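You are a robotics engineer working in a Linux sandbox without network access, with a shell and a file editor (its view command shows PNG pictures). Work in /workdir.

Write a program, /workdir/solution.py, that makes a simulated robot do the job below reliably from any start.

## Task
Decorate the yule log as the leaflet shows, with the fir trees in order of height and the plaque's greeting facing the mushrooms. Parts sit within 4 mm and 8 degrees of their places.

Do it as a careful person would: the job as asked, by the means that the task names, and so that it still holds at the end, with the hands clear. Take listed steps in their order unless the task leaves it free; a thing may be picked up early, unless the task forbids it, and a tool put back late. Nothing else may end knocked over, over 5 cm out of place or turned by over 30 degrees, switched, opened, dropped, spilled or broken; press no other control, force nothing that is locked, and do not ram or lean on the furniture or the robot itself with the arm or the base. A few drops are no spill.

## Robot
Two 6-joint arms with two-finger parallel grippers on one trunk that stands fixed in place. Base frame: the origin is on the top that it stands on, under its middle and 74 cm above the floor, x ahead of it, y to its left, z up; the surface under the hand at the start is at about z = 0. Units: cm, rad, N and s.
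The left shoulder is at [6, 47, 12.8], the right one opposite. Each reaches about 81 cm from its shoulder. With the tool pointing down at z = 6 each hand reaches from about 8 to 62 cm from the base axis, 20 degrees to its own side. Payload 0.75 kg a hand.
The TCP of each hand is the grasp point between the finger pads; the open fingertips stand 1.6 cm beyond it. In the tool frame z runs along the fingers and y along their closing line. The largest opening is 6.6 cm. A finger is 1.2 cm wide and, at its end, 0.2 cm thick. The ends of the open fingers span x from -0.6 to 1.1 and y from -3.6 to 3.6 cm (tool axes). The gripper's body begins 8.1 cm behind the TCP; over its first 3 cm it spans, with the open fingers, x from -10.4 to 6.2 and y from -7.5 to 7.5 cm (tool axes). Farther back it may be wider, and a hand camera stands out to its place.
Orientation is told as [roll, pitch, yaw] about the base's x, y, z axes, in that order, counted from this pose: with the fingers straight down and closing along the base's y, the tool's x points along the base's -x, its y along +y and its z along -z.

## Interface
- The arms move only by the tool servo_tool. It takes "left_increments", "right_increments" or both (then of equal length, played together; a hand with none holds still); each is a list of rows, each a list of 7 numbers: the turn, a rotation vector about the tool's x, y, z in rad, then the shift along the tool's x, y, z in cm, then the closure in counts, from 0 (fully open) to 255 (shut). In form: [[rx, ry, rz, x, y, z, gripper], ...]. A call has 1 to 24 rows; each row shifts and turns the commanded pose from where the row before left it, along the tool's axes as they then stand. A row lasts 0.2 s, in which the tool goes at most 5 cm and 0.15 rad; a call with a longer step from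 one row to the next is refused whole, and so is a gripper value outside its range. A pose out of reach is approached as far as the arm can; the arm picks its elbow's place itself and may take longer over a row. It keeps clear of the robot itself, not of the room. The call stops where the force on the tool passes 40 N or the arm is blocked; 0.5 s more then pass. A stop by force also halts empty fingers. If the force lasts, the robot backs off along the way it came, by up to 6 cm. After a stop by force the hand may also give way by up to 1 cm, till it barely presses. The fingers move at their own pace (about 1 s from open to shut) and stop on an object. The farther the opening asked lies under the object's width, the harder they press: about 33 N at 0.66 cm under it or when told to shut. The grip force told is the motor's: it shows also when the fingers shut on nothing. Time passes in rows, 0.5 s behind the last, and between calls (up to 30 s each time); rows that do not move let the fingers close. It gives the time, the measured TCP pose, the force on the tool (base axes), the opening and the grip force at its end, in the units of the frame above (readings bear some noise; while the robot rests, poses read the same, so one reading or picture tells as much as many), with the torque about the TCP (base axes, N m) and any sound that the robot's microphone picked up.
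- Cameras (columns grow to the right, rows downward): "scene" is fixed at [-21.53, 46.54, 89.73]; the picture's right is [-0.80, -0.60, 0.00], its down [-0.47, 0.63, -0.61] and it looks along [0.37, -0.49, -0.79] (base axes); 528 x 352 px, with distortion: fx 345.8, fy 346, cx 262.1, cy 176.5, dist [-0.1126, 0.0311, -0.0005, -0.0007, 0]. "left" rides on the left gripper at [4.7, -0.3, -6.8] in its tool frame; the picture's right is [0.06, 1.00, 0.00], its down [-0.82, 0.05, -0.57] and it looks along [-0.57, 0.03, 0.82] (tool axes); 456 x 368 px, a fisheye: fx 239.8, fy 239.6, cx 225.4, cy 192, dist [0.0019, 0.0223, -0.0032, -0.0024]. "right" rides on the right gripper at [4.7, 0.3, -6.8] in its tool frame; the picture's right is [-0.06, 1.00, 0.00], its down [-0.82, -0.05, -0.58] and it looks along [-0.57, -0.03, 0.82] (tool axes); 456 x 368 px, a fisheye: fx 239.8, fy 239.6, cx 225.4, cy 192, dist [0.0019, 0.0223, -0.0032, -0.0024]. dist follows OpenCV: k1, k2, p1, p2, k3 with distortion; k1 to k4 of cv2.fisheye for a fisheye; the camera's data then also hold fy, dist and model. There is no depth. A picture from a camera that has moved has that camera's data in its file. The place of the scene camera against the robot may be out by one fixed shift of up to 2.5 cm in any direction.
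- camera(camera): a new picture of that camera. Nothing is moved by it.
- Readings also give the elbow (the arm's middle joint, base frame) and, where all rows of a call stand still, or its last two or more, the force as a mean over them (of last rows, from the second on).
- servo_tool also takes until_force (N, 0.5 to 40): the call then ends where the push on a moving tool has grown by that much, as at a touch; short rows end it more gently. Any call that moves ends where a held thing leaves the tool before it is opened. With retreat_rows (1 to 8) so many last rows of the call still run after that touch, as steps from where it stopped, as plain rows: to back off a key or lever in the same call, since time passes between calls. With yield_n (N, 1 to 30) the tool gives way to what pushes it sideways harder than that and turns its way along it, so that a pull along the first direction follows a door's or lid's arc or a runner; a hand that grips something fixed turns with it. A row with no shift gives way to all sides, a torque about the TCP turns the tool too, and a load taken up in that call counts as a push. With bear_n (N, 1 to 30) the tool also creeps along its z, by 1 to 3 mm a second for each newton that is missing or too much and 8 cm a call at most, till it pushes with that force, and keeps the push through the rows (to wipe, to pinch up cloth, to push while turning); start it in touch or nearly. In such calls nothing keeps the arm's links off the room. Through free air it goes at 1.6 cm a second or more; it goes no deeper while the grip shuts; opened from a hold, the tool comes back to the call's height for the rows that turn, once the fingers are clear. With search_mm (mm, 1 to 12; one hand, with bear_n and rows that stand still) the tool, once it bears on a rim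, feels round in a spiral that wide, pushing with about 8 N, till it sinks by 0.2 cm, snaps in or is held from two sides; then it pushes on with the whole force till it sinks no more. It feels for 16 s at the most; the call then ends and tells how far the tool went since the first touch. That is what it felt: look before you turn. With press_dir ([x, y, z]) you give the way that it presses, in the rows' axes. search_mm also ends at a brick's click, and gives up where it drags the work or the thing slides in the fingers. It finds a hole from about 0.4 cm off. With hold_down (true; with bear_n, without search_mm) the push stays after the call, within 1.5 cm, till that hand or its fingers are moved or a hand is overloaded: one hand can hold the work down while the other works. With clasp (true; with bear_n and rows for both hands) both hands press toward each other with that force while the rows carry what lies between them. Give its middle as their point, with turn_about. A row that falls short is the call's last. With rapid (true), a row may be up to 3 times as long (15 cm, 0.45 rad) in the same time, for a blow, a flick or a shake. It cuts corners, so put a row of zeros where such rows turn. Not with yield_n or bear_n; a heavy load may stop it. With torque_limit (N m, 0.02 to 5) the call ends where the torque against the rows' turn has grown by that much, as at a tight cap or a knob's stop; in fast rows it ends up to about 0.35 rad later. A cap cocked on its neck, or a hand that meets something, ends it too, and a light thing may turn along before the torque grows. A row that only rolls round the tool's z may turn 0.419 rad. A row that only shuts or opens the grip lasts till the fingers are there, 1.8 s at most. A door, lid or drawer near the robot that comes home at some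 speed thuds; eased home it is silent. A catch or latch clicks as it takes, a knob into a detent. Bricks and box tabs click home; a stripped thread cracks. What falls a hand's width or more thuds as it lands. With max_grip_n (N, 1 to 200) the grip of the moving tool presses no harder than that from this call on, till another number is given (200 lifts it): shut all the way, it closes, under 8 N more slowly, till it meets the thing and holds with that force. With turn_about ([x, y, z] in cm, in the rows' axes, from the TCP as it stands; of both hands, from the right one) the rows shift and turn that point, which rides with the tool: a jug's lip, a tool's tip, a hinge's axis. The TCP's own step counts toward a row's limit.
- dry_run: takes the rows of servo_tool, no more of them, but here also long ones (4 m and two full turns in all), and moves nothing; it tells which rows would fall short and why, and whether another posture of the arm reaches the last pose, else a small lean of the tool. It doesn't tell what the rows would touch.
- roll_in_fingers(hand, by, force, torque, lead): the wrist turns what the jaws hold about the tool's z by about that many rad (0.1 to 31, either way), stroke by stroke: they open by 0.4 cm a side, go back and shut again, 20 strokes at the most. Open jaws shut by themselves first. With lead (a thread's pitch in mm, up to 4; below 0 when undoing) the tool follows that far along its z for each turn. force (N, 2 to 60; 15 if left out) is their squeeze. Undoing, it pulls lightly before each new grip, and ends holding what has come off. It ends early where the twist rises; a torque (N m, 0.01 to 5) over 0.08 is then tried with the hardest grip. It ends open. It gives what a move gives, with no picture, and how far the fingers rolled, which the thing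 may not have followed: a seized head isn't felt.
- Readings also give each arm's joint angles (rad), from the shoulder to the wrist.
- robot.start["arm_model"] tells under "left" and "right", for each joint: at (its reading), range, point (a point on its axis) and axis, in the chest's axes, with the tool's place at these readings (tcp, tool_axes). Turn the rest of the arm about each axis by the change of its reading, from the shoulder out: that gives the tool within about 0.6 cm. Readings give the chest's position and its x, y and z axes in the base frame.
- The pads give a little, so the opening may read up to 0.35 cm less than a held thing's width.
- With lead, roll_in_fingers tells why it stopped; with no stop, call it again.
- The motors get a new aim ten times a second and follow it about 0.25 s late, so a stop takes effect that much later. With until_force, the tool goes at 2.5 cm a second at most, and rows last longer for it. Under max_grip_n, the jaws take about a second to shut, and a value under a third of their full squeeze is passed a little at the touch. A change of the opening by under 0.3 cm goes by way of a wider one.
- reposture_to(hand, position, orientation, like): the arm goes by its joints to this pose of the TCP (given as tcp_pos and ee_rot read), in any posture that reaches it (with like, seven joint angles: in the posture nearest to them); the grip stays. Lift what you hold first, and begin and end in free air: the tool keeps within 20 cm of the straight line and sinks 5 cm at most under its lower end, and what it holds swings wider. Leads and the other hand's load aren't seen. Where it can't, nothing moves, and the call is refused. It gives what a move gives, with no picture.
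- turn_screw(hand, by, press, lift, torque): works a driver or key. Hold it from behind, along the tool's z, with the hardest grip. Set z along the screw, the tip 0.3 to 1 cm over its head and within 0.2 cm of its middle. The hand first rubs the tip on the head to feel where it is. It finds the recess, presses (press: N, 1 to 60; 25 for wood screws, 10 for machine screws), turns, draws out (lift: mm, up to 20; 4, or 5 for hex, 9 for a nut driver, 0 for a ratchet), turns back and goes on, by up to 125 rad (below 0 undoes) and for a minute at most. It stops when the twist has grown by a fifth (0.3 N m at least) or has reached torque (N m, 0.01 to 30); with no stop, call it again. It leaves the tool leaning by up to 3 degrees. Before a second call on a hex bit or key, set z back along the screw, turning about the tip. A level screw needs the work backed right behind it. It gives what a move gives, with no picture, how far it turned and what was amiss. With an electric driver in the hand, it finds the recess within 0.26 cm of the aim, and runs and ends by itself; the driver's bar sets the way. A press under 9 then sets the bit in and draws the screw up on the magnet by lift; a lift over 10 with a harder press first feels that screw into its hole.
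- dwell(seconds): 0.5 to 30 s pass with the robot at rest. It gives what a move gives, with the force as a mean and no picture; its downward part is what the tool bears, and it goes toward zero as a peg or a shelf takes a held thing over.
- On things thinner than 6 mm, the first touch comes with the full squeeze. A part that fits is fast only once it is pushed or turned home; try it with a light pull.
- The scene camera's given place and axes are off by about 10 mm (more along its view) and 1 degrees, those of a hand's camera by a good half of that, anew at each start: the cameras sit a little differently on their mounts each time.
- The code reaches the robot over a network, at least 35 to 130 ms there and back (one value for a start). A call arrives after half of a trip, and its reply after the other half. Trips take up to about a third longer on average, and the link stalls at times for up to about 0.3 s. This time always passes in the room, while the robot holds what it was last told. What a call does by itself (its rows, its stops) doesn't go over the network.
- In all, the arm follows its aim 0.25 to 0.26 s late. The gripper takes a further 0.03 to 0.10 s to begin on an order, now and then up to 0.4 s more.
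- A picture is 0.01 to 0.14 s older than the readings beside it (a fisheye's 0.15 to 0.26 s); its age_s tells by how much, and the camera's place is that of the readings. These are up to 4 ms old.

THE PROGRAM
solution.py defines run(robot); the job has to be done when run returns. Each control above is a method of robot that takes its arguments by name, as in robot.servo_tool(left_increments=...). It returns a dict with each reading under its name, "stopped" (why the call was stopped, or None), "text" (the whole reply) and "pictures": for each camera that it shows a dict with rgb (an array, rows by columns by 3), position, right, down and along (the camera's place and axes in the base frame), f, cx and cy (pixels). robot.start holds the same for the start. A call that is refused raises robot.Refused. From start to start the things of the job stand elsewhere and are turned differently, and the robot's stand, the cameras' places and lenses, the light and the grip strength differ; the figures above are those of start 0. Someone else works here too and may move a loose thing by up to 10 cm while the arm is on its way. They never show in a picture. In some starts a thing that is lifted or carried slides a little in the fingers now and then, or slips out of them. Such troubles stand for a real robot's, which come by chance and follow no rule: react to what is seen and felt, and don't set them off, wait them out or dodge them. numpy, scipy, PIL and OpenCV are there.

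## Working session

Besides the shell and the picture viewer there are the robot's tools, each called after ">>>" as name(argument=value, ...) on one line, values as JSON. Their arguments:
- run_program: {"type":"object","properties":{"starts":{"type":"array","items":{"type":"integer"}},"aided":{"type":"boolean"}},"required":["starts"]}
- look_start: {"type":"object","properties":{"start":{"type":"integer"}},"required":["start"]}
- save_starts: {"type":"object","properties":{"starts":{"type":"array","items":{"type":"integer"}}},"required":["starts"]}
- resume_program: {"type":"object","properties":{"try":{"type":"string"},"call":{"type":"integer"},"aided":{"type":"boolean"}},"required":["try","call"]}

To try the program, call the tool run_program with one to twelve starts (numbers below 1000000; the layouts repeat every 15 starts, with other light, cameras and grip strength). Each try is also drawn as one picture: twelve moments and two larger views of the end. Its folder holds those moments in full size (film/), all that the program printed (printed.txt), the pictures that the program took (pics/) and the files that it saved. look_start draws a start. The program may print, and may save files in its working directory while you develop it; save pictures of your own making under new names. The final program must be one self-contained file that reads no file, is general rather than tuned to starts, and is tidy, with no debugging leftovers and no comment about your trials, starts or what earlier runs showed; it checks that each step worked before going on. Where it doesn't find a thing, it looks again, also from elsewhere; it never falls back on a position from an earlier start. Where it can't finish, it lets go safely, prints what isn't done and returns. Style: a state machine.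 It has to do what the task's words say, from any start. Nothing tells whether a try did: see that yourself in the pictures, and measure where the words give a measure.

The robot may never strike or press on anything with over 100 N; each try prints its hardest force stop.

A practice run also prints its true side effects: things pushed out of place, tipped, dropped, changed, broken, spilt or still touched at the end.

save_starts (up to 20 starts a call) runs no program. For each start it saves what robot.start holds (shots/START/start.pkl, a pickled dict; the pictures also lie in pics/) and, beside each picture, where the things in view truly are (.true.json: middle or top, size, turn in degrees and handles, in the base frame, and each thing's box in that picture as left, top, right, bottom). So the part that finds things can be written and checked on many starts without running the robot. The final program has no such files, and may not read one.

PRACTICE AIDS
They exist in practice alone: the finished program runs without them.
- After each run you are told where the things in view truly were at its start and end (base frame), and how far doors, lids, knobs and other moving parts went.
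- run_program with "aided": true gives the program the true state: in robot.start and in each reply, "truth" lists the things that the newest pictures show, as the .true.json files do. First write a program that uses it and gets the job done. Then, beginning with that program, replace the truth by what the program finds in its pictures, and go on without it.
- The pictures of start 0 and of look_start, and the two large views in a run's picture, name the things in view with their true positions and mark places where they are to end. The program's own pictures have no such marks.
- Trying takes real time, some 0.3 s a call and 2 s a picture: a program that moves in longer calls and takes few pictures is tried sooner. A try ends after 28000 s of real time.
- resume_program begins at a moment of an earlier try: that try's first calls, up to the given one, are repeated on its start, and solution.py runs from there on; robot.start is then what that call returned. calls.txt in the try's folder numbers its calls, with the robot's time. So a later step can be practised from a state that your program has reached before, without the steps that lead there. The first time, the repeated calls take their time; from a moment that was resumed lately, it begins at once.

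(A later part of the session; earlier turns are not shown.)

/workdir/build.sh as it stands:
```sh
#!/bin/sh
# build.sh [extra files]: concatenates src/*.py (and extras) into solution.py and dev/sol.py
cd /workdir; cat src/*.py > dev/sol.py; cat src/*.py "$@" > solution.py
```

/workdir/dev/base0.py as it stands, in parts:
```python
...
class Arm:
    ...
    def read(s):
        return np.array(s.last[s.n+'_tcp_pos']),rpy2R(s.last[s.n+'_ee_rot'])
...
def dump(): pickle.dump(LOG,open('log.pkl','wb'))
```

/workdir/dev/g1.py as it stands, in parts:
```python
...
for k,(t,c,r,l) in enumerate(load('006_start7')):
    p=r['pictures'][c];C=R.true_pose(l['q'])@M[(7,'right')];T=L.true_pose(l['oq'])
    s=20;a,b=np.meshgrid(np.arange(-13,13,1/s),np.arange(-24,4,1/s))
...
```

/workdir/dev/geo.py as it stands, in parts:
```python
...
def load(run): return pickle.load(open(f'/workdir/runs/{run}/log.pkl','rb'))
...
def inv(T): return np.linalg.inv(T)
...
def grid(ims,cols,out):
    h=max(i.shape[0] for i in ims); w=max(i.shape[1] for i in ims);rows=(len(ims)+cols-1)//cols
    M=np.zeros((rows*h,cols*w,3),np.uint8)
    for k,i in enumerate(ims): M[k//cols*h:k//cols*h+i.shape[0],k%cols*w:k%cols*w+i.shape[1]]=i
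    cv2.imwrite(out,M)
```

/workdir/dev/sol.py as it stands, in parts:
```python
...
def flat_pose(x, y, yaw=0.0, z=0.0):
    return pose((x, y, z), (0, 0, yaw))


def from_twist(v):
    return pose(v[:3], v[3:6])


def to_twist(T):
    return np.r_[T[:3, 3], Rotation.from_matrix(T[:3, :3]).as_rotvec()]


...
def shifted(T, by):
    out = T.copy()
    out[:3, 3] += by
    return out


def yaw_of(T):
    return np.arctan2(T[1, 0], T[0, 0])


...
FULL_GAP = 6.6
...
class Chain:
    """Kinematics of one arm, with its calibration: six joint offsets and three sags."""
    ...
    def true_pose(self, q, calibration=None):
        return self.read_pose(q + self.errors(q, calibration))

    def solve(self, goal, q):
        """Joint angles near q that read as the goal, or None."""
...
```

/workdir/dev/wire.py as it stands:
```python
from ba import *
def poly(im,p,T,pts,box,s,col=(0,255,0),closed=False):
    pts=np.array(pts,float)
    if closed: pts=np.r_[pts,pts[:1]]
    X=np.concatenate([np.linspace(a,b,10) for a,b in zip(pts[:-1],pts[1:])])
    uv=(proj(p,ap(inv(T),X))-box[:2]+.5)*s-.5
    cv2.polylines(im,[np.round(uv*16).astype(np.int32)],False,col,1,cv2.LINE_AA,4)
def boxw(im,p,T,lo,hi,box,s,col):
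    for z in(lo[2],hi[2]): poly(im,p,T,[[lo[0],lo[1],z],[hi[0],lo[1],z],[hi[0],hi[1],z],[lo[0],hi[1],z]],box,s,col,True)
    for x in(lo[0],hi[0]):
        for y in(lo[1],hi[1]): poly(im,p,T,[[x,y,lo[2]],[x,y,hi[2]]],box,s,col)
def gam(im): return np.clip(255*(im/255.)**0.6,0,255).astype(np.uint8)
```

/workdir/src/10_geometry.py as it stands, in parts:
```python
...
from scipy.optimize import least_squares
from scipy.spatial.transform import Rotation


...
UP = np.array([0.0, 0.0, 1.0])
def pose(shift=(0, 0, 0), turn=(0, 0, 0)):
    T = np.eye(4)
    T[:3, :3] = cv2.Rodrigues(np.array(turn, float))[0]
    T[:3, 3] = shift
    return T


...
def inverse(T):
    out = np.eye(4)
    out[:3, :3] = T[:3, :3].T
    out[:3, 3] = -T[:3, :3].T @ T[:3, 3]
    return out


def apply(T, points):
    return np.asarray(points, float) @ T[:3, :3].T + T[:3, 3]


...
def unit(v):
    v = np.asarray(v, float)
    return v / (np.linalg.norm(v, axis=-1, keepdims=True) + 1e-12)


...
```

```bash
cd /workdir; python3 - <<'E'
import re
s=open('src/10_geometry.py').read()
s=s.replace("from scipy.spatial.transform import Rotation\n","from scipy.spatial import ConvexHull\nfrom scipy.spatial.transform import Rotation\n")
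open('src/10_geometry.py','w').write(s)
E
cat > src/15_shapes.py <<'E'


# ---------------------------------------------------------------- shapes

class Solid:
    """A convex piece of a thing. Its colour names the layer of a picture in which its outline shows."""

    def __init__(self, corners, colour=None):
        self.corners, self.colour = np.array(corners, float), colour
        hull = ConvexHull(self.corners)
        self.planes = np.unique(hull.equations.round(5), axis=0)
        self.middle = (self.corners.min(axis=0) + self.corners.max(axis=0)) / 2
        self.radius = np.linalg.norm(self.corners - self.middle, axis=1).max()
        edges = [(*np.delete(hull.simplices[face], k), face, other)
                 for face, row in enumerate(hull.neighbors) for k, other in enumerate(row)
                 if face < other and hull.equations[face, :3] @ hull.equations[other, :3] < 0.99999]
        edges = np.array(edges)
        self.ends, self.sides = edges[:, :2], hull.equations[edges[:, 2:]]

    def distance(self, points):
        return (points @ self.planes[:, :3].T + self.planes[:, 3]).max(axis=-1)

    def depth(self, eye, rays):
        """How far along each unit ray the solid is met; infinite where it is missed."""
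        out = np.full(len(rays), np.inf)
        near = np.linalg.norm(np.cross(rays, self.middle - eye), axis=1) < self.radius
        if near.any():
            slope = rays[near] @ self.planes[:, :3].T + 1e-12
            reach = -(self.planes[:, :3] @ eye + self.planes[:, 3]) / slope
            enter = np.where(slope < 0, reach, 0).max(axis=1)
            leave = np.where(slope > 0, reach, np.inf).min(axis=1)
            out[near] = np.where(enter < leave, enter, np.inf)
        return out

    def outline(self, eye, spacing):
        """Points on the outline seen from the eye, that angle apart, with tangents and outward directions."""
        facing = self.sides[..., :3] @ eye + self.sides[..., 3] > 0
        chosen = np.flatnonzero(facing[:, 0] != facing[:, 1])
        a, b = self.corners[self.ends[chosen, 0]], self.corners[self.ends[chosen, 1]]
        spans = np.linalg.norm(unit(a - eye) - unit(b - eye), axis=1) + 1e-9
        marks = np.arange(spacing / 2, spans.sum(), spacing)
        k = np.searchsorted(np.cumsum(spans), marks)
        share = ((np.cumsum(spans)[k] - marks) / spans[k])[:, None]
        weight = share * np.linalg.norm(a[k] - eye, axis=1, keepdims=True)
        share = weight / (weight + (1 - share) * np.linalg.norm(b[k] - eye, axis=1, keepdims=True))
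        points = a[k] + share * (b[k] - a[k])
        return points, unit(b[k] - a[k]), points - self.middle


def box(x, y, z, colour=None):
    """Each of x, y and z is a (low, high) pair, or a half width."""
    return Solid(list(itertools.product(*[v if np.ndim(v) else (-v, v) for v in (x, y, z)])), colour)


def lathe(profile, colour=None, at=(0, 0), sides=32):
    """A round solid from (radius, height) pairs."""
    turn = np.arange(sides) * 2 * np.pi / sides
    return Solid([(at[0] + r * np.cos(a), at[1] + r * np.sin(a), z) for r, z in profile for a in turn], colour)


def line_marks(a, b, count, outward, colour):
    a, b = np.array(a, float), np.array(b, float)
    return [(a + (b - a) * (k + 0.5) / count, unit(b - a), outward, colour) for k in range(count)]


def circle_marks(centre, radius, count, sign, colour):
    turn = np.arange(count) * 2 * np.pi / count
    ways = np.c_[np.cos(turn), np.sin(turn), 0 * turn]
    return [(centre + radius * way, np.cross(UP, way), sign * way, colour) for way in ways]


class Shape:
    """Solids as they look, marks (edges drawn on them) and the bulk that a hand keeps clear of."""

    def __init__(self, kind, solids, marks=(), bulk=None):
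        self.kind, self.solids = kind, solids
        self.marks = [np.array(column) for column in zip(*marks)]
        self.bulk = solids if bulk is None else bulk
        corners = np.vstack([solid.corners for solid in solids])
        self.height = corners[:, 2].max()
        self.radius = np.abs(corners[:, 0]).max()
        self.colour = solids[0].colour


class Thing:
    def __init__(self, shape, at=None):
        self.shape, self.pose = shape, np.eye(4) if at is None else at

    @property
    def middle(self):
        return apply(self.pose, [0, 0, self.shape.height / 2])

    def distance(self, points):
        local = apply(inverse(self.pose), points)
        return np.min([solid.distance(local) for solid in self.shape.bulk], axis=0)


# The log's frame lies under the middle of its board, with the mushrooms' rings towards -x.
BOARD_TOP, LOG_TOP, LOG_X, LOG_END = 0.6, 7.6, 2.5, 12.45
HOLES_Y, SLOT_Y, GROOVE_Y = (9.35, 4.25, -0.3), -7.2, 12.85
RINGS_X, RINGS_Y, RING_TOP = -5.1, (8.5, 2.5, -8.5), 1.2


def log_shape():
    bend = np.linspace(0, np.pi / 2, 9)
    section = [(side * (1.0 + 3 * np.cos(a)), LOG_TOP - 3 + 3 * np.sin(a)) for side in (-1, 1) for a in bend]
    section += [(-4.0, BOARD_TOP), (4.0, BOARD_TOP)]
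    solids = [box(8, 16, (0, BOARD_TOP), "gold"),
              Solid([(LOG_X + x, y, z) for x, z in section for y in (-LOG_END, LOG_END)])]
    marks = []
    for side in (-1, 1):
        solids.append(box((LOG_X - 4.6, LOG_X + 4.6), sorted((side * 13.25, side * 13.9)), (BOARD_TOP, 2.3), "not gold"))
        solids += [box(sorted((LOG_X + way * 4.15, LOG_X + way * 4.6)), sorted((side * 12.2, side * 13.25)),
                       (BOARD_TOP, 1.8)) for way in (-1, 1)]
        for x, way in ((0.68, side), (0.38, -side)):
            marks += line_marks((LOG_X + side * x, SLOT_Y - 3, LOG_TOP), (LOG_X + side * x, SLOT_Y + 3, LOG_TOP),
                                10, (way, 0, 0), "white")
        marks += [mark for way in (-1, 1) for mark in 2 * line_marks(
            (LOG_X + way * 0.4, SLOT_Y + side * 3.185, LOG_TOP), (LOG_X + way * 0.66, SLOT_Y + side * 3.185, LOG_TOP),
            1, (0, side, 0), "white")]
    for y in HOLES_Y:
        marks += circle_marks((LOG_X, y, LOG_TOP), 0.84, 20, 1, "white")
        marks += circle_marks((LOG_X, y, LOG_TOP), 0.45, 10, -1, "white")
    solids += [lathe([(1.53, BOARD_TOP), (1.53, RING_TOP)], "not gold", (RINGS_X, y)) for y in RINGS_Y]
    return Shape("log", solids, marks)


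def tree_shape(tiers, radius, top_radius=0.6, peg=2.4, peg_radius=0.35, tier=0.9, tip=0.5):
    radii = np.linspace(radius, top_radius, tiers)
    solids = [lathe([(r, peg + k * tier), (r, peg + (k + 1) * tier)], "green") for k, r in enumerate(radii)]
    solids.append(lathe([(0.3, peg + tiers * tier), (0.3, peg + tiers * tier + tip)], "green", sides=16))
    solids.append(lathe([(peg_radius, 0), (peg_radius, peg)], sides=16))
    return Shape("tree", solids)


LOG = log_shape()
PLATE = Shape("plate", [box(4.0, 0.3, (0, 8.0), "brown")])
PLAQUE = Shape("plaque", [box(3.05, 0.25, (0, 4.2), "cream")])
TREES = [tree_shape(6, 2.05), tree_shape(5, 1.75), tree_shape(4, 1.4)]
STEM = Shape("stem", [lathe([(1.05, 0), (1.05, 1.7), (0.45, 2.3)], "cream"),
                      lathe([(0.45, 2.3), (0.45, 3.1), (0.3, 3.3)], "cream", sides=16)])
CAP = Shape("cap", [lathe([(1.7, 0), (1.7, 0.8), (1.4, 1.3), (0.9, 1.65), (0.3, 1.8)], "red")])
RACK_PITCH, RACK_FLOOR, BLOCK_PITCH = 5.5, 0.6, 6.6
RACK = Shape("rack", [box(4.5, 8.0, (0, RACK_FLOOR), "pale")]
             + [box(4.5, (k * RACK_PITCH - 0.9, k * RACK_PITCH + 0.9), (RACK_FLOOR, 1.8), "pale") for k in (-1, 0, 1)])
BLOCK = Shape("block", [box(3.0, 9.5, (0, 3.0), "wood")])
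LEAFLET = Shape("leaflet", [Solid([(x, y, z) for x, z in ((0, 0), (13.6, 29), (13.6, 0)) for y in (-21, 21)])],
                line_marks((0, -20.5, 0), (0, 20.5, 0), 50, (-1, 0, 0), "pale")
                + line_marks((0.2, 21, 0.4), (5.6, 21, 12), 16, (0, 1, 0), "pale")
                + line_marks((0.2, -21, 0.4), (5.6, -21, 12), 16, (0, -1, 0), "pale"))

# A finger in the tool's frame, y counted outward from its pad.
FINGER_CORNERS = np.array([(0.05, 0, 1.62), (1.05, 0, 1.62), (0.05, 0.22, 1.62), (1.05, 0.22, 1.62),
                           (1.7, 1.65, -1.6), (-1.1, 1.9, -1.6), (2.4, 0, -3.4), (3.1, 2.9, -4.0), (3.0, 0, -4.6),
                           (-2.9, 0.2, -4.5), (-2.9, 2.9, -4.5), (2.4, 0, -6.3), (2.4, 3.0, -6.3),
                           (-2.4, 0, -7.0), (-2.4, 3.0, -7.0)])
FINGERS = {side: Shape("finger", [Solid(FINGER_CORNERS * (1, side, 1))]) for side in (-1, 1)}
PALM = Shape("palm", [box((-3.0, 2.6), 7.8, (-9.6, -6.9)), box(3.7, 3.5, (-13.5, -8.3)), box(4.3, 4.3, (-22.5, -13)),
                      box((-11.9, -3.5), 2.6, (-13.6, -9)), box((2.5, 6.3), 1.2, (-8.9, -6.7))])


def fingers_of(tool, gap):
    return [Thing(shape, tool @ pose((0, side * gap / 2, 0))) for side, shape in FINGERS.items()]


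def finger_edges(gap):
    """The sharp edges of the open fingers, by which a camera's place on the hand is found."""
    marks = []
    for side in (-1, 1):
        def at(x, y, z):
            return x, side * (gap / 2 + y), z
        marks += line_marks(at(1.066, 0.237, 1.408), at(1.646, 1.569, -1.6), 16, (1, side, 0), "dark")
        marks += line_marks(at(-0.048, 0.017, 1.295), at(-2.187, 0.605, -4.5), 24, (0, -side, 0), "dark")
        marks += line_marks(at(0.95, 0.14, 1.6), at(0.15, 0.0, 1.6), 6, (0, -side, 0.5), "dark")
    return Shape("finger edges", [box(0.01, 0.01, 0.01)], marks)
E
python3 -c "
import pickle;print(pickle.load(open('dev/F.pkl','rb'))[0])"; grep -n "def fmodel" -A12 dev/fing.py | tail -5
```

```text
{'ax': np.float64(1.029215862504286), 'ay': np.float64(0.15243701620360933), 'bx': np.float64(0.06549002648815544), 'by': np.float64(-0.014430153690236263), 'tz': 1.6, 'tx': 0.55, 'tx2': -0.55, 'cx': np.float64(1.6464100309754846), 'cy': np.float64(1.5685753826421984), 'dx': np.float64(-2.186544136192881), 'dy': np.float64(0.6046342486986952), 'ty': np.float64(0.013328415467747474)}
16-        E+=line(P(.4,g['ty'],g['tz']),P(-.4,g['ty'],g['tz']),6,[0,-s,0],0,'t')
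17-    return [np.array([e[i] for e in E]) for i in range(5)]
18-def fmeasure(p,F,T,M,half):
19-    uv,n=geom(p,T,M);s=np.arange(-half-1,half+1.01,.5);q=uv[:,None]+s[None,:,None]*n[:,None]
20-    pr=samp(F,q);g=pr[:,2:]-pr[:,:-2];s=s[1:-1]
```

```bash
cd /workdir; python3 - <<'E'
s=open('src/15_shapes.py').read()
s=s.replace('marks += line_marks(at(0.95, 0.14, 1.6), at(0.15, 0.0, 1.6), 6, (0, -side, 0.5), "dark")','marks += line_marks(at(0.9, 0.013, 1.6), at(0.2, 0.013, 1.6), 6, (0, -side, 0), "dark")')
open('src/15_shapes.py','w').write(s)
E
cat > src/30_vision.py <<'E'


# ---------------------------------------------------------------- seeing

TABLE_GREY = 100.0


def ramp(values, low, high):
    return np.clip((values - low) / (high - low), 0, 1)


class Picture:
    """A picture of a hand's camera, with the colours balanced so that the table is grey."""

    def __init__(self, data, eye, q, gap):
        self.eye, self.q, self.gap = eye, q, gap
        self.raw = data["rgb"].astype(np.float32)
        self.focal, self.centre = np.array([data["f"], data["fy"]]), np.array([data["cx"], data["cy"]])
        self.bend = np.r_[1.0, data["dist"]]
        self.size = np.array(self.raw.shape[1::-1])
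        self.refresh()

    def refresh(self):
        """Takes up the camera's present calibration."""
        self.tool = self.eye.chain.true_pose(self.q)
        self.pose = self.tool @ self.eye.mount
        self.fingers = fingers_of(self.tool, self.gap)
        self.rgb = cv2.GaussianBlur(self.raw * self.eye.gain.astype(np.float32), (0, 0), 0.7)
        self.layers = {}

    def layer(self, colour):
        """For each pixel, from 0 to 1, how much it has that colour."""
        if colour not in self.layers:
            self.layers[colour] = colour_layer(self.rgb, colour).astype(np.float32)
        return self.layers[colour]

    def project(self, points):
        local = apply(inverse(self.pose), points)
        off = np.hypot(local[..., 0], local[..., 1]) + 1e-9
        angle = np.minimum(np.arctan2(off, local[..., 2]), 1.5)
        scale = angle * np.polyval(self.bend[::-1], angle ** 2) / off
        return self.centre + self.focal * local[..., :2] * scale[..., None]

    def rays(self, pixels):
        flat = (np.asarray(pixels, float) - self.centre) / self.focal
        off = np.linalg.norm(flat, axis=-1, keepdims=True) + 1e-9
        angle = off
        for _ in range(6):
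            angle = off / np.polyval(self.bend[::-1], angle ** 2)
        return np.concatenate([flat / off * np.sin(angle), np.cos(angle)], axis=-1) @ self.pose[:3, :3].T

    def on_level(self, pixels, height):
        rays = self.rays(pixels)
        return self.pose[:3, 3] + rays * ((height - self.pose[2, 3]) / np.minimum(rays[..., 2:], -1e-3))

    def shows(self, pixels, margin=4):
        inside = np.all((pixels > margin) & (pixels < self.size - 1 - margin), axis=-1)
        return inside & (np.linalg.norm(pixels - self.centre, axis=-1) < 250 - margin)

    def first_met(self, pixels, things):
        """The distance, the thing's number and the colour of what each pixel's ray meets first."""
        rays = self.rays(pixels)
        depth, owner = np.full(len(rays), np.inf), np.full(len(rays), -1)
        colour = np.full(len(rays), None)
        for number, thing in enumerate(things):
            eye, local = apply(inverse(thing.pose), self.pose[:3, 3]), rays @ thing.pose[:3, :3]
            for solid in thing.shape.solids:
                met = solid.depth(eye, local)
                nearer = met < depth
                depth[nearer], owner[nearer], colour[nearer] = met[nearer], number, solid.colour
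        return depth, owner, colour

    def sees(self, points, things=()):
        """Which points lie in the picture with nothing in front of them."""
        pixels = self.project(points)
        depth = self.first_met(pixels, [*self.fingers, *things])[0]
        return self.shows(pixels) & (depth > np.linalg.norm(points - self.pose[:3, 3], axis=1) - 0.2)


def sample(image, pixels):
    flat = pixels.reshape(-1, pixels.shape[-2], 2).astype(np.float32)
    values = cv2.remap(image, flat[..., 0], flat[..., 1], cv2.INTER_CUBIC, borderMode=cv2.BORDER_REPLICATE)
    return values.reshape(pixels.shape[:-1] + image.shape[2:])


class Edges:
    """The points on a thing's outline and marks that a picture should show, in the thing's frame."""

    def __init__(self, picture, thing, others=(), spacing=4.0, hidden=True):
        self.picture = picture
        eye = apply(inverse(thing.pose), picture.pose[:3, 3])
        parts = [(*solid.outline(eye, spacing / picture.focal[0]), solid.colour)
                 for solid in thing.shape.solids if solid.colour]
        parts = [(*part[:3], np.full(len(part[0]), part[3], object), np.ones(len(part[0]), bool)) for part in parts]
        if thing.shape.marks:
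            parts.append((*thing.shape.marks, np.zeros(len(thing.shape.marks[0]), bool)))
        points, tangents, outward, colours, outline = (np.concatenate(column) for column in zip(*parts))
        pixels = picture.project(apply(thing.pose, points))
        along = picture.project(apply(thing.pose, points + 0.01 * tangents)) - pixels
        normals = unit(along[:, ::-1] * (1, -1))
        away = picture.project(apply(thing.pose, points + 0.01 * unit(outward))) - pixels
        normals *= np.sign((normals * away).sum(axis=1, keepdims=True))
        keep = picture.shows(pixels)
        if hidden and keep.any():
            k = np.flatnonzero(keep)
            things = [thing, *picture.fingers, *others]
            probes = np.concatenate([pixels[k] + by * normals[k] for by in (-1.5, 0.5, 3.0)])
            depth, owner, colour = (v.reshape(3, -1) for v in picture.first_met(probes, things))
            distance = np.linalg.norm(points[k] - eye, axis=1)
            inside = (owner[0] == 0) & (colour[0] == colours[k])
            clear = np.all((depth[1:] > distance - np.where(owner[1:] == 0, 0.9, 0.1)) & (colour[1:] != colours[k]), axis=0)
            open_mark = np.all((depth > distance - 1.2) & ((owner == 0) | (depth > distance)), axis=0)
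            keep[k] = np.where(outline[k], inside & clear, open_mark)
        self.points, self.colours = points[keep], colours[keep]
        self.pixels, self.normals = pixels[keep], normals[keep]

    def across(self, pixels):
        """Each point's own layer at the given pixels (points along the last axis but one)."""
        values = np.zeros(pixels.shape[:-1])
        for colour in set(self.colours):
            k = self.colours == colour
            values[..., k] = sample(self.picture.layer(colour), pixels[..., k, :])
        return values

    def measure(self, reach):
        """How many pixels outward, up to reach, each edge truly lies, and whether it was found."""
        if not len(self.points):
            return np.zeros(0), np.zeros(0, bool)
        steps = np.arange(-reach - 3, reach + 3.01, 0.5)
        pixels = self.pixels + steps[:, None, None] * self.normals
        rgb, share = sample(self.picture.rgb, pixels), self.across(pixels)
        slope = np.linalg.norm(rgb[2:] - rgb[:-2], axis=-1)[3:-3]
        fall = np.maximum(share[:-8] - share[8:], share[2:-6] - share[6:-2])
        steps = steps[4:-4]
        before, here, after = slope[:-2], slope[1:-1], slope[2:]
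        good = (here >= before) & (here >= after) & (here > 2.5) & (fall[1:-1] > 0.25)
        score = good * fall[1:-1] * np.sqrt(here) * np.exp(-0.5 * (steps[1:-1, None] / reach) ** 2)
        best = score.argmax(axis=0), np.arange(len(self.points))
        bend = np.minimum(before[best] - 2 * here[best] + after[best], -1e-6)
        return steps[1:-1][best[0]] + 0.25 * (before[best] - after[best]) / bend, score[best] > 0

    def agreement(self, poses, by=2.5):
        """For each pose of the thing, from -1 to 1, how well the colours change across its edges."""
        if not len(self.points):
            return np.zeros(len(poses))
        scores = []
        for chunk in np.array_split(poses, 1 + len(poses) // 2000):
            pixels = self.picture.project(np.einsum("kij,nj->kni", chunk[:, :3, :3], self.points) + chunk[:, None, :3, 3])
            fall = self.across(pixels - by * self.normals) - self.across(pixels + by * self.normals)
            scores.append((fall * self.picture.shows(pixels)).mean(axis=1))
        return np.concatenate(scores)


class Fit:
    """A thing's pose drawn onto its edges in a picture.

    spread says how far the pose may be from the given one: shifts and turns along the axes of the
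    pivot, a pose that is the thing's own if none is given.
    """

    def __init__(self, picture, thing, spread, reaches=(8, 5, 3, 2), others=(), pivot=None, hidden=True, begin=None):
        self.pivot = thing.pose if pivot is None else pivot
        self.local = inverse(self.pivot) @ thing.pose
        stiffness = 1 / np.square(spread)
        self.twist = np.zeros(6) if begin is None else to_twist(inverse(self.pivot) @ begin @ inverse(self.local))
        for reach in reaches:
            edges = Edges(picture, Thing(thing.shape, self.moved(self.twist)), others, hidden=hidden)
            offsets, found = edges.measure(reach)
            points, normals = edges.points[found], edges.normals[found]
            seen = edges.pixels[found] + offsets[found, None] * normals

            def misses(twist):
                return ((picture.project(apply(self.moved(twist), points)) - seen) * normals).sum(axis=1)

            miss = misses(self.twist)
            J = np.array([(misses(self.twist + 1e-5 * axis) - miss) / 1e-5 for axis in np.eye(6)]).T
            step = np.zeros(6)
            for scale in np.maximum(reach / np.array([1.0, 2.0, 3.0, 4.0]), 0.5):
                weight = 1 / (1 + ((miss + J @ step) / scale) ** 2) / (2 * scale) ** 2
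                self.information = J.T @ (J * weight[:, None])
                step = np.linalg.solve(self.information + np.diag(stiffness), -J.T @ (weight * miss) - stiffness * self.twist)
            self.twist = self.twist + step
        self.pose = self.moved(self.twist)
        self.expected = len(edges.points)
        self.matched = int((np.abs(miss + J @ step) < 1.3).sum())
        self.share = self.matched / max(self.expected, 1)
        self.doubt = np.sqrt(np.diag(np.linalg.inv(self.information + np.diag(stiffness))))

    def moved(self, twist):
        return self.pivot @ from_twist(twist) @ self.local

    def holds(self, count=12, share=0.55):
        return self.matched >= count and self.share >= share


def slid(picture, thing, reach, step, turns=(0.0,), others=()):
    """The pose, of those slid and turned on the table around the thing's, that suits the picture best."""
    slides = np.arange(-reach, reach + 1e-6, step)
    best, best_pose = -1.0, thing.pose
    by = max(2.0, step * picture.focal[0] / np.linalg.norm(thing.pose[:3, 3] - picture.pose[:3, 3]))
    for turn in turns:
        turned = Thing(thing.shape, pose(thing.pose[:3, 3], (0, 0, turn)) @ shifted(thing.pose, -thing.pose[:3, 3]))
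        poses = np.array([shifted(turned.pose, (x, y, 0)) for x in slides for y in slides])
        scores = Edges(picture, turned, others, spacing=6.0).agreement(poses, by)
        if scores.max() > best:
            best, best_pose = scores.max(), poses[scores.argmax()]
    return best_pose, best


def blobs(picture, colour, height, level=0.5):
    """The patches of a colour, largest first, each as its points on the level of that height."""
    mask = cv2.morphologyEx((picture.layer(colour) > level).astype(np.uint8), cv2.MORPH_OPEN, np.ones((3, 3)))
    count, labels, stats, _ = cv2.connectedComponentsWithStats(mask)
    out = []
    for label in 1 + np.argsort(-stats[1:, cv2.CC_STAT_AREA]):
        if stats[label, cv2.CC_STAT_AREA] >= 20:
            out.append(picture.on_level(np.argwhere(labels == label)[:, ::-1], height))
    return out


class Eye:
    """A hand's camera: its place on the hand and its colour balance."""

    MOUNTS = {"left": [4.710, -0.289, -6.872, -0.4892, -0.4614, 1.4605],
              "right": [4.720, 0.290, -6.876, -0.4697, -0.4989, 1.5749]}

    def __init__(self, name, chain):
        self.name, self.chain = name, chain
        self.mount = from_twist(self.MOUNTS[name])
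        self.gain = np.ones(3)

    def balance(self, pictures):
        """Takes the table, the commonest thing around the robot's foot, for grey."""
        floor = np.array([(x, y, 0) for x in range(0, 24) for y in range(-36, 37)], float)
        colours = np.vstack([sample(p.raw, p.project(floor[p.sees(floor)])[None])[0] for p in pictures
                             if p.sees(floor).any()])
        plain = colours[(np.ptp(colours, axis=1) < 0.25 * colours.max(axis=1)) & (colours.min(axis=1) > 45)]
        self.gain = TABLE_GREY / np.median(plain, axis=0)

    def find_mount(self, pictures):
        """Finds the camera's place on the hand from the open fingers' edges."""
        nominal = from_twist(self.MOUNTS[self.name])
        spread = np.array([0.4, 0.4, 0.5, 0.008, 0.008, 0.008])
        information, pull = np.diag(1 / spread ** 2), np.zeros(6)
        fits = []
        for picture in pictures:
            self.mount = nominal
            picture.refresh()
            fingers = Thing(finger_edges(FULL_GAP), picture.tool)
            fits.append(Fit(picture, fingers, spread, (40, 30, 20, 12, 8, 5, 3, 2, 2), pivot=picture.pose, hidden=False))
        for fit in fits:
            if fit.matched > 0.8 * max(other.matched for other in fits):
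                information += fit.information
                pull += (fit.information + np.diag(1 / spread ** 2)) @ fit.twist
        self.mount = nominal @ inverse(from_twist(np.linalg.solve(information, pull)))
        return max(fit.share for fit in fits)
E
cat > src/28_colour.py <<'E'


def colour_layer(rgb, colour):
    red, green, blue = np.log(rgb + 8).transpose(2, 0, 1)
    warm, yellow, light = red - green, green - blue, rgb.mean(axis=2) / TABLE_GREY
    if colour == "dark":
        return ramp(rgb.max(axis=2) / TABLE_GREY, 0.8, 0.45)
    if colour == "gold":
        return ramp(yellow, 0.2, 0.5) * ramp(rgb[..., 1] / TABLE_GREY, 0.5, 1.0)
    if colour == "not gold":
        return 1 - colour_layer(rgb, "gold")
    if colour == "white":
        return ramp(rgb[..., 1] / TABLE_GREY, 0.4, 1.6)
E
./build.sh; cd dev; cat > lib.py <<'E'
import pickle,warnings,sys;sys.path.insert(0,'/workdir/dev')
from sol import *
import sol
from geo import grid
np.set_printoptions(precision=2,suppress=True,linewidth=170)
def overlay(p,things,box=None,s=1,others=(),reach=3,hidden=True,text='',gamma=.75):
    if box is None: box=(0,0,456,368)
    if len(box)==3:
        c=p.project(np.array(box[0]));box=(int(np.clip(c[0]-box[1],0,456-2*box[1])),int(np.clip(c[1]-box[2],0,368-2*box[2])),box[1],box[2]);box=(box[0],box[1],box[0]+2*box[2],box[1]+2*box[3])
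    im=np.clip(255*(np.clip(p.raw*p.eye.gain/255,0,1))**gamma,0,255).astype(np.uint8)
    im=cv2.resize(np.ascontiguousarray(im[box[1]:box[3],box[0]:box[2],::-1]),None,fx=s,fy=s,interpolation=cv2.INTER_CUBIC)
    for t in things:
        e=Edges(p,t,[o for o in list(things)+list(others) if o is not t],hidden=hidden);d,f=e.measure(reach)
        for u,dd,ff in zip(e.pixels,d,f):
            cv2.circle(im,tuple(np.round(((u-box[:2]+.5)*s-.5)*16).astype(int).tolist()),int(16*(.6 if s<2 else 1.1)),(255,255,0) if ff and abs(dd)<1.3 else (0,140,255) if ff else (255,0,255),-1,cv2.LINE_AA,4)
    cv2.putText(im,text,(2,11),0,.4,(0,255,255))
    return im
def survey(s,run='007'):
    st,L=pickle.load(open(f'/workdir/runs/{run}_start{s}/log.pkl','rb'))
    eyes={c:Eye(c,Chain(st,c)) for c in('left','right')};P={c:[] for c in eyes};truth={}
    for t,c,r,l in L:
        p=Picture(r['pictures'][c],eyes[c],l['q'],l['gap']);p.tag=t;p.truth=r['truth'];P[c].append(p)
        for x in r['truth']: truth[(x['name'],tuple(x['centre']))]=x
    return eyes,P,list(truth.values())
E
cat > t1.py <<'E'
from lib import *
G,M=pickle.load(open('F.pkl','rb'))
for s in range(12):
    eyes,P,tr=survey(s)
    for c,e in eyes.items():
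        t=time.time();e.balance(P[c][:3]);sh=e.find_mount(P[c][:4]);d=to_twist(inverse(M[(s,c)])@e.mount)
        print(s,c,100/e.gain,round(sh,2),d[:3],np.degrees(d[3:]),round(time.time()-t,1))
print(tr[0])
E
python3 t1.py
```

```text
0 left [102.07  96.98  88.64] 0.99 [-0.02  0.02 -0.02] [ 0.06  0.11 -0.04] 0.2
0 right [105.45 103.97  96.42] 1.0 [-0.    0.01 -0.  ] [ 0.08  0.01 -0.03] 0.1
1 left [92.05 94.26 90.96] 0.98 [-0.    0.01 -0.  ] [0.03 0.05 0.04] 0.1
1 right [93.55 92.22 84.2 ] 1.0 [-0.01 -0.   -0.01] [-0.04  0.06 -0.03] 0.1
2 left [97.84 95.79 87.83] 0.96 [-0.01  0.01 -0.01] [-0.01  0.08 -0.02] 0.1
2 right [91.02 88.01 87.91] 0.99 [ 0.    0.   -0.01] [-0.02 -0.01 -0.01] 0.1
3 left [90.09 93.14 92.  ] 0.99 [-0.01  0.02 -0.01] [ 0.07  0.03 -0.02] 0.1
3 right [96.07 99.57 97.86] 0.99 [-0.    0.01 -0.02] [ 0.01  0.02 -0.06] 0.1
4 left [85.43 85.04 84.73] 0.98 [-0.    0.01 -0.01] [ 0.02 -0.    0.01] 0.1
4 right [91.05 87.73 85.26] 0.98 [ 0.01  0.01 -0.02] [-0.01 -0.03  0.01] 0.1
5 left [91.78 91.24 86.27] 1.0 [-0.   -0.   -0.01] [-0.02 -0.01 -0.02] 0.1
5 right [95.95 93.72 88.04] 1.0 [ 0.01 -0.   -0.  ] [-0.01 -0.08 -0.01] 0.2
6 left [97.99 94.14 86.17] 0.96 [-0.01  0.01 -0.02] [ 0.02  0.08 -0.  ] 0.1
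6 right [88.44 86.31 79.29] 1.0 [ 0.01  0.03 -0.03] [ 0.12 -0.04 -0.01] 0.1
7 left [119.17 122.9  121.79] 0.99 [ 0.01  0.   -0.01] [-0.   -0.05  0.  ] 0.1
7 right [124.36 126.51 127.06] 0.98 [-0.02  0.02 -0.02] [0.07 0.12 0.01] 0.1
8 left [99.06 96.75 89.16] 1.0 [-0.01  0.02 -0.02] [0.08 0.04 0.01] 0.1
8 right [109.32 106.43  96.86] 0.98 [ 0.    0.   -0.01] [ 0.02 -0.02 -0.01] 0.1
9 left [82.12 80.7  75.29] 0.99 [ 0.01  0.01 -0.  ] [ 0.08 -0.02  0.01] 0.1
9 right [82.03 81.65 76.12] 0.99 [ 0.01 -0.01 -0.01] [-0.17 -0.08  0.01] 0.1
10 left [125.08 118.96 109.68] 0.97 [-0.01  0.   -0.01] [ 0.    0.03 -0.02] 0.1
10 right [113.49 111.96 105.68] 0.98 [-0.01  0.01 -0.01] [ 0.05  0.05 -0.03] 0.1
11 left [103.3   96.08  93.71] 1.0 [-0.02  0.01 -0.02] [ 0.04  0.1  -0.02] 0.1
11 right [118.2  115.86 121.98] 1.0 [ 0.    0.01 -0.01] [ 0.03 -0.04 -0.05] 0.1
{'name': 'chocolate end plate', 'centre': [16.8, 35.2, 4.6], 'size': [0.6, 8.0, 8.0], 'yaw': -72.0, 'tilt': 0, 'foot_top_z': [0.6, 8.6]}
```

```bash
cd /workdir; cat > src/35_finding.py <<'E'


# ---------------------------------------------------------------- finding things

TABLE_AREA = np.array([[-7.0, -56.0], [46.0, 56.0]])


def on_table(points):
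    return np.all((points[..., :2] > TABLE_AREA[0]) & (points[..., :2] < TABLE_AREA[1]), axis=-1)


def upright(T, height=0.0):
    return flat_pose(T[0, 3], T[1, 3], yaw_of(T), height)


def search_log(picture, others=()):
    """The log's pose from one picture, with nothing known of its place."""
    gold = [points for points in blobs(picture, "gold", BOARD_TOP) if len(points) > 250 and on_table(points).all()]
    if not gold:
        return None
    guess = Thing(LOG, flat_pose(*np.median(np.vstack(gold[:2]), axis=0)[:2] + (3, 0)))
    guess.pose, _ = slid(picture, guess, 12, 0.8, np.radians(np.arange(-24, 25, 4)), others)
    return refit_log(picture, guess.pose, 1.5, others)


def refit_log(picture, near, reach, others=()):
    """The log's fit with all six freedoms, as seen by a camera that may be some degrees out."""
    guess = Thing(LOG, near)
    guess.pose, _ = slid(picture, guess, reach, 0.3, np.radians(np.arange(-8, 9, 2)), others)
    fit = Fit(picture, guess, (2, 2, 1.5, 0.06, 0.06, 0.06), (10, 8, 6, 4, 3, 2, 2), others)
    return fit if fit.holds(80, 0.6) else None


def calibrate(sightings):
    """Finds the arms' joint offsets and sags, and the log's pose, from (picture, fit) pairs of the log."""
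    chains = list({picture.eye.name: picture.eye.chain for picture, _ in sightings}.values())
    unexplained = np.diag(np.square([0.07, 0.07, 0.07, 0.003, 0.003, 0.003]))
    views = []
    for picture, fit in sightings:
        doubt = np.linalg.inv(fit.information + np.eye(6)) + unexplained
        views.append((picture, inverse(picture.pose) @ fit.pose, np.linalg.cholesky(np.linalg.inv(doubt)).T))
    spread = np.tile([0.035] * 6 + [0.015] * 3, len(chains))

    def misses(v):
        out = [v[3:] / spread]
        for picture, seen, weight in views:
            k = 3 + 9 * chains.index(picture.eye.chain)
            tool = picture.eye.chain.true_pose(picture.q, v[k:k + 9])
            out.append(weight @ to_twist(inverse(tool @ picture.eye.mount @ seen) @ flat_pose(*v[:3])))
        return np.concatenate(out)

    first = sightings[0][1].pose
    best = least_squares(misses, np.r_[first[0, 3], first[1, 3], yaw_of(first), 0 * spread], loss="soft_l1", f_scale=2.0)
    for k, chain in enumerate(chains):
        chain.calibration = best.x[3 + 9 * k:12 + 9 * k]
    return flat_pose(*best.x[:3]), np.sqrt((best.fun[len(spread):].reshape(-1, 6) ** 2).mean(axis=1))
E
./build.sh; cd dev; cat > t2.py <<'E'
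from lib import *
out={}
for s in range(12):
    eyes,P,tr=survey(s);t=time.time();S=[]
    for c,e in eyes.items():
        e.balance(P[c][:3]);e.find_mount(P[c][:4])
        for p in P[c]:p.refresh()
        f=search_log(P[c][2]);near=f.pose
        for p in P[c][1:]:
            f=refit_log(p,near,3.6)
            if f:S.append((p,f))
    lg,res=calibrate(S);T=[x for x in tr if x['name']=='yule log'][0]
    print(s,len(S),'log err',lg[:2,3]-T['centre'][:2],np.degrees([yaw_of(lg)]),'res',res.round(1),'share',np.array([f.share for p,f in S]).round(1),round(time.time()-t,1))
    out[s]={c:(e.mount,e.gain,e.chain.calibration) for c,e in eyes.items()};out[s]['log']=lg
    for c,e in eyes.items():print('   ',np.degrees(e.chain.calibration[:6]),e.chain.calibration[6:]*1e3)
    if s==0: grid([overlay(p,[Thing(LOG,f.pose)]) for p,f in S[:8]],4,'../view/a.png')
pickle.dump(out,open('cal.pkl','wb'))
E
python3 t2.py
```

```text
0 13 log err [ 0.01 -0.11] [-0.33] res [0.7 1.7 2.  1.4 0.2 1.6 2.1 1.7 1.6 1.3 0.7 1.7 3.1] share [0.9 0.9 0.9 0.9 0.9 0.9 0.9 1.  0.9 0.9 0.9 0.9 0.8] 9.8
    [-0.01 -0.34  0.36  0.1  -0.29 -0.9 ] [ 4.4  -2.39  1.57]
    [-0.16  0.03 -0.13 -0.03  0.95 -4.12] [-2.89 -3.58  1.73]
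1 13 log err [-0.27  0.38] [0.74] res [0.9 1.7 2.8 1.7 0.4 1.5 1.9 2.2 2.3 1.7 0.5 1.4 1.9] share [0.9 0.9 0.9 1.  0.9 0.9 0.9 1.  1.  1.  0.9 0.9 0.9] 10.3
    [ 1.1   1.25 -0.72 -6.93  3.74  4.96] [-6.8   3.98  3.07]
    [ 0.93  1.38 -1.11 -1.37  0.37 -0.51] [-12.6    1.32   2.47]
2 13 log err [-0.54 -0.25] [0.05] res [0.9 1.9 2.7 1.9 0.5 2.7 2.1 2.1 2.6 1.4 0.7 1.3 2.6] share [0.9 0.9 1.  1.  0.9 0.9 0.9 1.  1.  0.9 1.  0.9 0.9] 10.1
    [-1.01 -0.58  0.13  2.23  2.71 -2.27] [ 8.32 -4.61  0.03]
    [ 0.35 -0.13  0.08 -1.55  2.32  3.22] [ 2.65 -3.21  0.87]
3 14 log err [0.16 0.08] [0.07] res [2.1 1.8 2.3 1.6 0.4 2.3 2.  2.1 1.9 2.9 1.6 0.7 1.7 2. ] share [0.9 1.  1.  0.9 1.  0.9 0.9 0.9 0.9 0.9 1.  0.9 0.9 0.9] 9.6
    [ 0.89  0.01 -0.02 -2.7  -0.19 -1.74] [ 0.58 -4.    2.  ]
    [-1.01 -0.51  0.02  2.67  0.53 -0.43] [ 7.81 -5.92 -1.11]
4 14 log err [ 0.55 -0.06] [-0.74] res [1.7 1.8 2.2 1.6 0.4 1.6 2.3 2.4 2.6 2.5 1.4 0.7 2.  2.5] share [0.9 0.9 1.  0.9 0.9 0.9 0.8 0.9 1.  0.9 1.  0.9 0.9 0.9] 10.3
    [ 0.96 -0.11  0.26 -1.14 -2.82  0.29] [ 2.76 -6.67  0.16]
    [-1.46 -0.61  0.    2.32  0.81 -0.02] [ 4.4  -5.43  0.75]
5 14 log err [-0.24 -0.08] [0.35] res [1.  2.1 1.6 1.6 0.4 1.5 3.  1.8 2.3 1.7 1.4 0.5 1.7 2.1] share [0.9 0.9 0.9 0.9 0.9 0.9 0.9 0.9 1.  0.9 1.  0.9 0.9 0.8] 9.0
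    [ 0.16  0.1  -0.38 -1.08  1.45  1.24] [-1.99 -1.03  2.01]
    [ 1.01  0.99 -0.65 -2.78  1.41 -0.38] [-5.08 -3.6   1.81]
6 14 log err [ 0.4  -0.03] [0.55] res [2.1 2.1 2.9 1.5 0.5 1.7 2.  1.3 1.6 1.4 1.1 0.5 1.5 2.3] share [0.9 1.  0.9 0.9 1.  0.9 0.8 0.9 0.9 1.  0.9 0.9 0.9 0.9] 9.1
    [-0.83 -0.66  0.48  1.16 -0.24 -0.16] [ 3.58 -5.35  0.76]
    [ 0.06 -0.76  0.13  1.1  -1.78 -2.09] [ 4.   -2.35  0.87]
7 13 log err [-0.13  0.01] [0.22] res [0.9 1.7 2.1 1.4 0.4 1.7 2.5 2.4 2.9 1.7 1.3 1.8 2.2] share [0.9 0.9 0.9 0.9 0.9 0.9 0.9 0.9 0.9 1.  0.9 0.9 0.9] 8.6
    [-0.31  0.03  0.11 -0.6   1.84 -0.79] [ 1.46 -1.31  0.83]
    [-0.18  0.4  -0.41  0.43  1.43 -1.56] [-1.5  -3.69 -2.21]
8 13 log err [0.44 0.05] [0.19] res [0.7 2.1 2.1 1.7 0.4 1.7 1.6 2.1 2.3 1.6 0.8 1.5 2.4] share [0.9 0.9 0.9 0.9 0.9 0.9 0.9 1.  1.  1.  0.9 0.9 0.9] 9.3
    [-0.48 -0.37 -0.06  0.28  0.16 -2.01] [ 4.9  -2.31  1.3 ]
    [-0.77 -0.22  0.26  1.95 -0.34 -1.57] [ 1.84 -6.62 -1.62]
9 13 log err [0.43 0.02] [-0.61] res [0.7 1.3 2.2 1.6 0.5 2.  2.3 2.4 2.3 1.6 1.  1.3 2.2] share [0.9 0.9 1.  0.9 0.9 0.9 0.9 1.  0.9 1.  0.9 0.9 0.9] 8.6
    [ 1.13 -0.04 -0.33 -2.3  -1.46 -0.69] [ 2.43 -4.69  1.07]
    [-0.98 -0.13  0.16  1.37  0.66  5.19] [ 1.13 -4.42 -0.73]
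10 13 log err [ 0.26 -0.14] [0.49] res [0.7 2.2 2.6 2.3 0.5 2.3 2.1 2.1 2.7 1.4 1.  1.6 2.7] share [0.9 0.9 0.9 0.9 0.9 0.9 0.9 1.  0.9 0.9 0.9 0.9 0.8] 8.7
    [-1.53 -1.61  0.65  3.36  0.62 -0.16] [13.84 -2.18  1.06]
    [ 0.67 -0.39 -0.11 -0.9  -0.87  0.17] [ 4.92 -4.6   1.26]
11 13 log err [ 0.66 -0.15] [0.3] res [1.2 1.6 2.8 2.1 0.4 2.5 2.5 1.7 2.4 1.4 0.6 1.3 1.8] share [0.9 0.9 0.8 1.  0.9 0.9 0.9 1.  0.9 0.9 0.9 0.9 0.8] 8.9
    [-0.5  -0.23 -0.49  0.04 -0.67 -0.17] [5.98 1.12 3.63]
    [ 1.3   1.32 -1.01 -4.19 -0.65 -2.83] [-3.93 -3.66  3.17]
```

```bash
cd /workdir/dev; cat >> lib.py <<'E'
from scipy.spatial import cKDTree
def allpts(shape,eye,sp):
    P=[s.outline(eye,sp)[0] for s in shape.solids if s.colour]
    if shape.marks:P.append(shape.marks[0].astype(float))
    return np.vstack(P)
def bundle(build,G,keys,views,reaches=(3,3,2,2,2),prior=.5):
    """views: dicts p,pose(prior),spread,others; x=twist"""
    for v in views: v.setdefault('x',np.zeros(6))
    for h in reaches:
        sh=build(G);alt=[build({**G,k:G[k]+2e-3}) for k in keys];nk=len(keys);A=np.eye(nk)/prior**2;b=np.zeros(nk);rs=[]
        for v in views:
            p=v['p'];mv=lambda x:v['pose']@from_twist(x);T=mv(v['x']);e=Edges(p,Thing(sh,T),v.get('others',()),spacing=3.);d,f=e.measure(h)
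            if f.sum()<8: v['K']=None;continue
            X,n,r=e.points[f].astype(float),e.normals[f],-d[f];eye=apply(inverse(T),p.pose[:3,3]);u=e.pixels[f];J=[]
            for a in alt:
                Y=allpts(a,eye,3/p.focal[0]);dd,i=cKDTree(Y).query(X);J.append(np.where(dd<.03,((p.project(apply(T,Y[i]))-u)*n).sum(1)/2e-3,0))
            J=np.array(J).T;K=np.array([((p.project(apply(mv(v['x']+1e-5*a),X))-u)*n).sum(1)/1e-5 for a in np.eye(6)]).T
            w=1/(1+(r/max(h/4,.5))**2);S=1/np.square(v['spread']);H=np.linalg.inv(K.T@(K*w[:,None])+np.diag(S));B=J.T@(K*w[:,None]);g=-K.T@(w*r)-S*v['x']
            A+=J.T@(J*w[:,None])-B@H@B.T;b+=-J.T@(w*r)-B@H@g;v['K']=(H,B,g);rs.append(r)
        x=np.linalg.solve(A,b)
        for k,dx in zip(keys,x):G[k]+=dx
        for v in views:
            if v['K']: H,B,g=v['K'];v['x']=v['x']+H@(g-B.T@x)
    sd=np.sqrt(np.diag(np.linalg.inv(A)))
    print('med',round(np.median(abs(np.concatenate(rs))),3),' '.join(f'{k}={G[k]:.3f}({s:.3f})' for k,s in zip(keys,sd)))
def calibrated(s):
    eyes,P,tr=survey(s);C=pickle.load(open('/workdir/dev/cal.pkl','rb'))[s]
    for c,e in eyes.items():
        e.mount,e.gain,e.chain.calibration=C[c]
        for p in P[c]:p.refresh()
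    return eyes,P,tr,C['log']
E
cat > t3.py <<'E'
from lib import *
G=dict(bx=8,by=16,bt=.6,lt=7.6,hx=2.5,h0=9.35,h1=4.25,h2=-.3,ro=.84,ri=.45,sy=-7.2,sl=3.185,so=.68,si=.38,rx=-5.1,r0=8.5,r1=2.5,r2=-8.5,R=1.53,rt=1.2,w0=13.25,w1=13.9,wz=2.3,wx=4.6,lw=4.,le=12.45,lr=3.)
def build(g):
    bend = np.linspace(0, np.pi / 2, 9)
    section = [(side * (g['lw']-g['lr'] + g['lr'] * np.cos(a)), g['lt'] - g['lr'] + g['lr'] * np.sin(a)) for side in (-1, 1) for a in bend]
    section += [(-g['lw'], g['bt']), (g['lw'], g['bt'])];hx=g['hx']
    solids = [box(g['bx'],g['by'], (0, g['bt']), "gold"),Solid([(hx + x, y, z) for x, z in section for y in (-g['le'],g['le'])],'not gold')]
    marks = []
    for side in (-1, 1):
        solids.append(box((hx - g['wx'], hx + g['wx']), sorted((side * g['w0'], side * g['w1'])), (g['bt'], g['wz']), "not gold"))
        solids += [box(sorted((hx + way * 4.15, hx + way * 4.6)), sorted((side * 12.2, side * 13.25)),(g['bt'], 1.8)) for way in (-1, 1)]
        for x, way in ((g['so'], side), (g['si'], -side)):
            marks += line_marks((hx + side * x, g['sy'] - 3, g['lt']), (hx + side * x, g['sy'] + 3, g['lt']),10, (way, 0, 0), "white")
        marks += [mark for way in (-1, 1) for mark in 2 * line_marks((hx + way * 0.4, g['sy'] + side * g['sl'], g['lt']), (hx + way * 0.66, g['sy'] + side * g['sl'], g['lt']),1, (0, side, 0), "white")]
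    for k in'012':
        marks += circle_marks((hx, g['h'+k], g['lt']), g['ro'], 20, 1, "white")+circle_marks((hx, g['h'+k], g['lt']), g['ri'], 10, -1, "white")
        solids.append(lathe([(g['R'], g['bt']), (g['R'], g['rt'])], "not gold", (g['rx'], g['r'+k])))
    return Shape("log", solids, marks)
V=[]
for s in(1,3,5,7,8,10):
    eyes,P,tr,lg=calibrated(s)
    for c in P:
        for p in P[c][2:]:
            f=Fit(p,Thing(LOG,lg),(2,2,1.5,.06,.06,.06))
            if f.holds(80):V.append(dict(p=p,pose=f.pose,spread=(1,1,1,.05,.05,.05),s=s))
bundle(build,G,[k for k in G if k not in('by','w0')],V,(4,3,3,2,2,2))
sh=build(G)
grid([overlay(v['p'],[Thing(sh,v['pose']@from_twist(v['x']))],(0,0,456,220),2) for v in V if v['s']==7][1:9:2],2,'../view/a.png')
E
python3 t3.py
```

```text
med 0.139 bx=8.000(0.003) bt=0.429(0.013) lt=7.386(0.014) hx=2.561(0.004) h0=9.334(0.008) h1=4.212(0.008) h2=-0.309(0.008) ro=0.836(0.002) ri=0.457(0.003) sy=-7.241(0.009) sl=3.189(0.006) so=0.686(0.004) si=0.372(0.004) rx=-5.061(0.006) r0=8.532(0.009) r1=2.536(0.013) r2=-8.556(0.011) R=1.517(0.004) rt=1.125(0.018) w1=13.952(0.008) wz=1.836(0.031) wx=4.671(0.010) lw=3.983(0.003) le=12.536(0.009) lr=2.943(0.019)
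```

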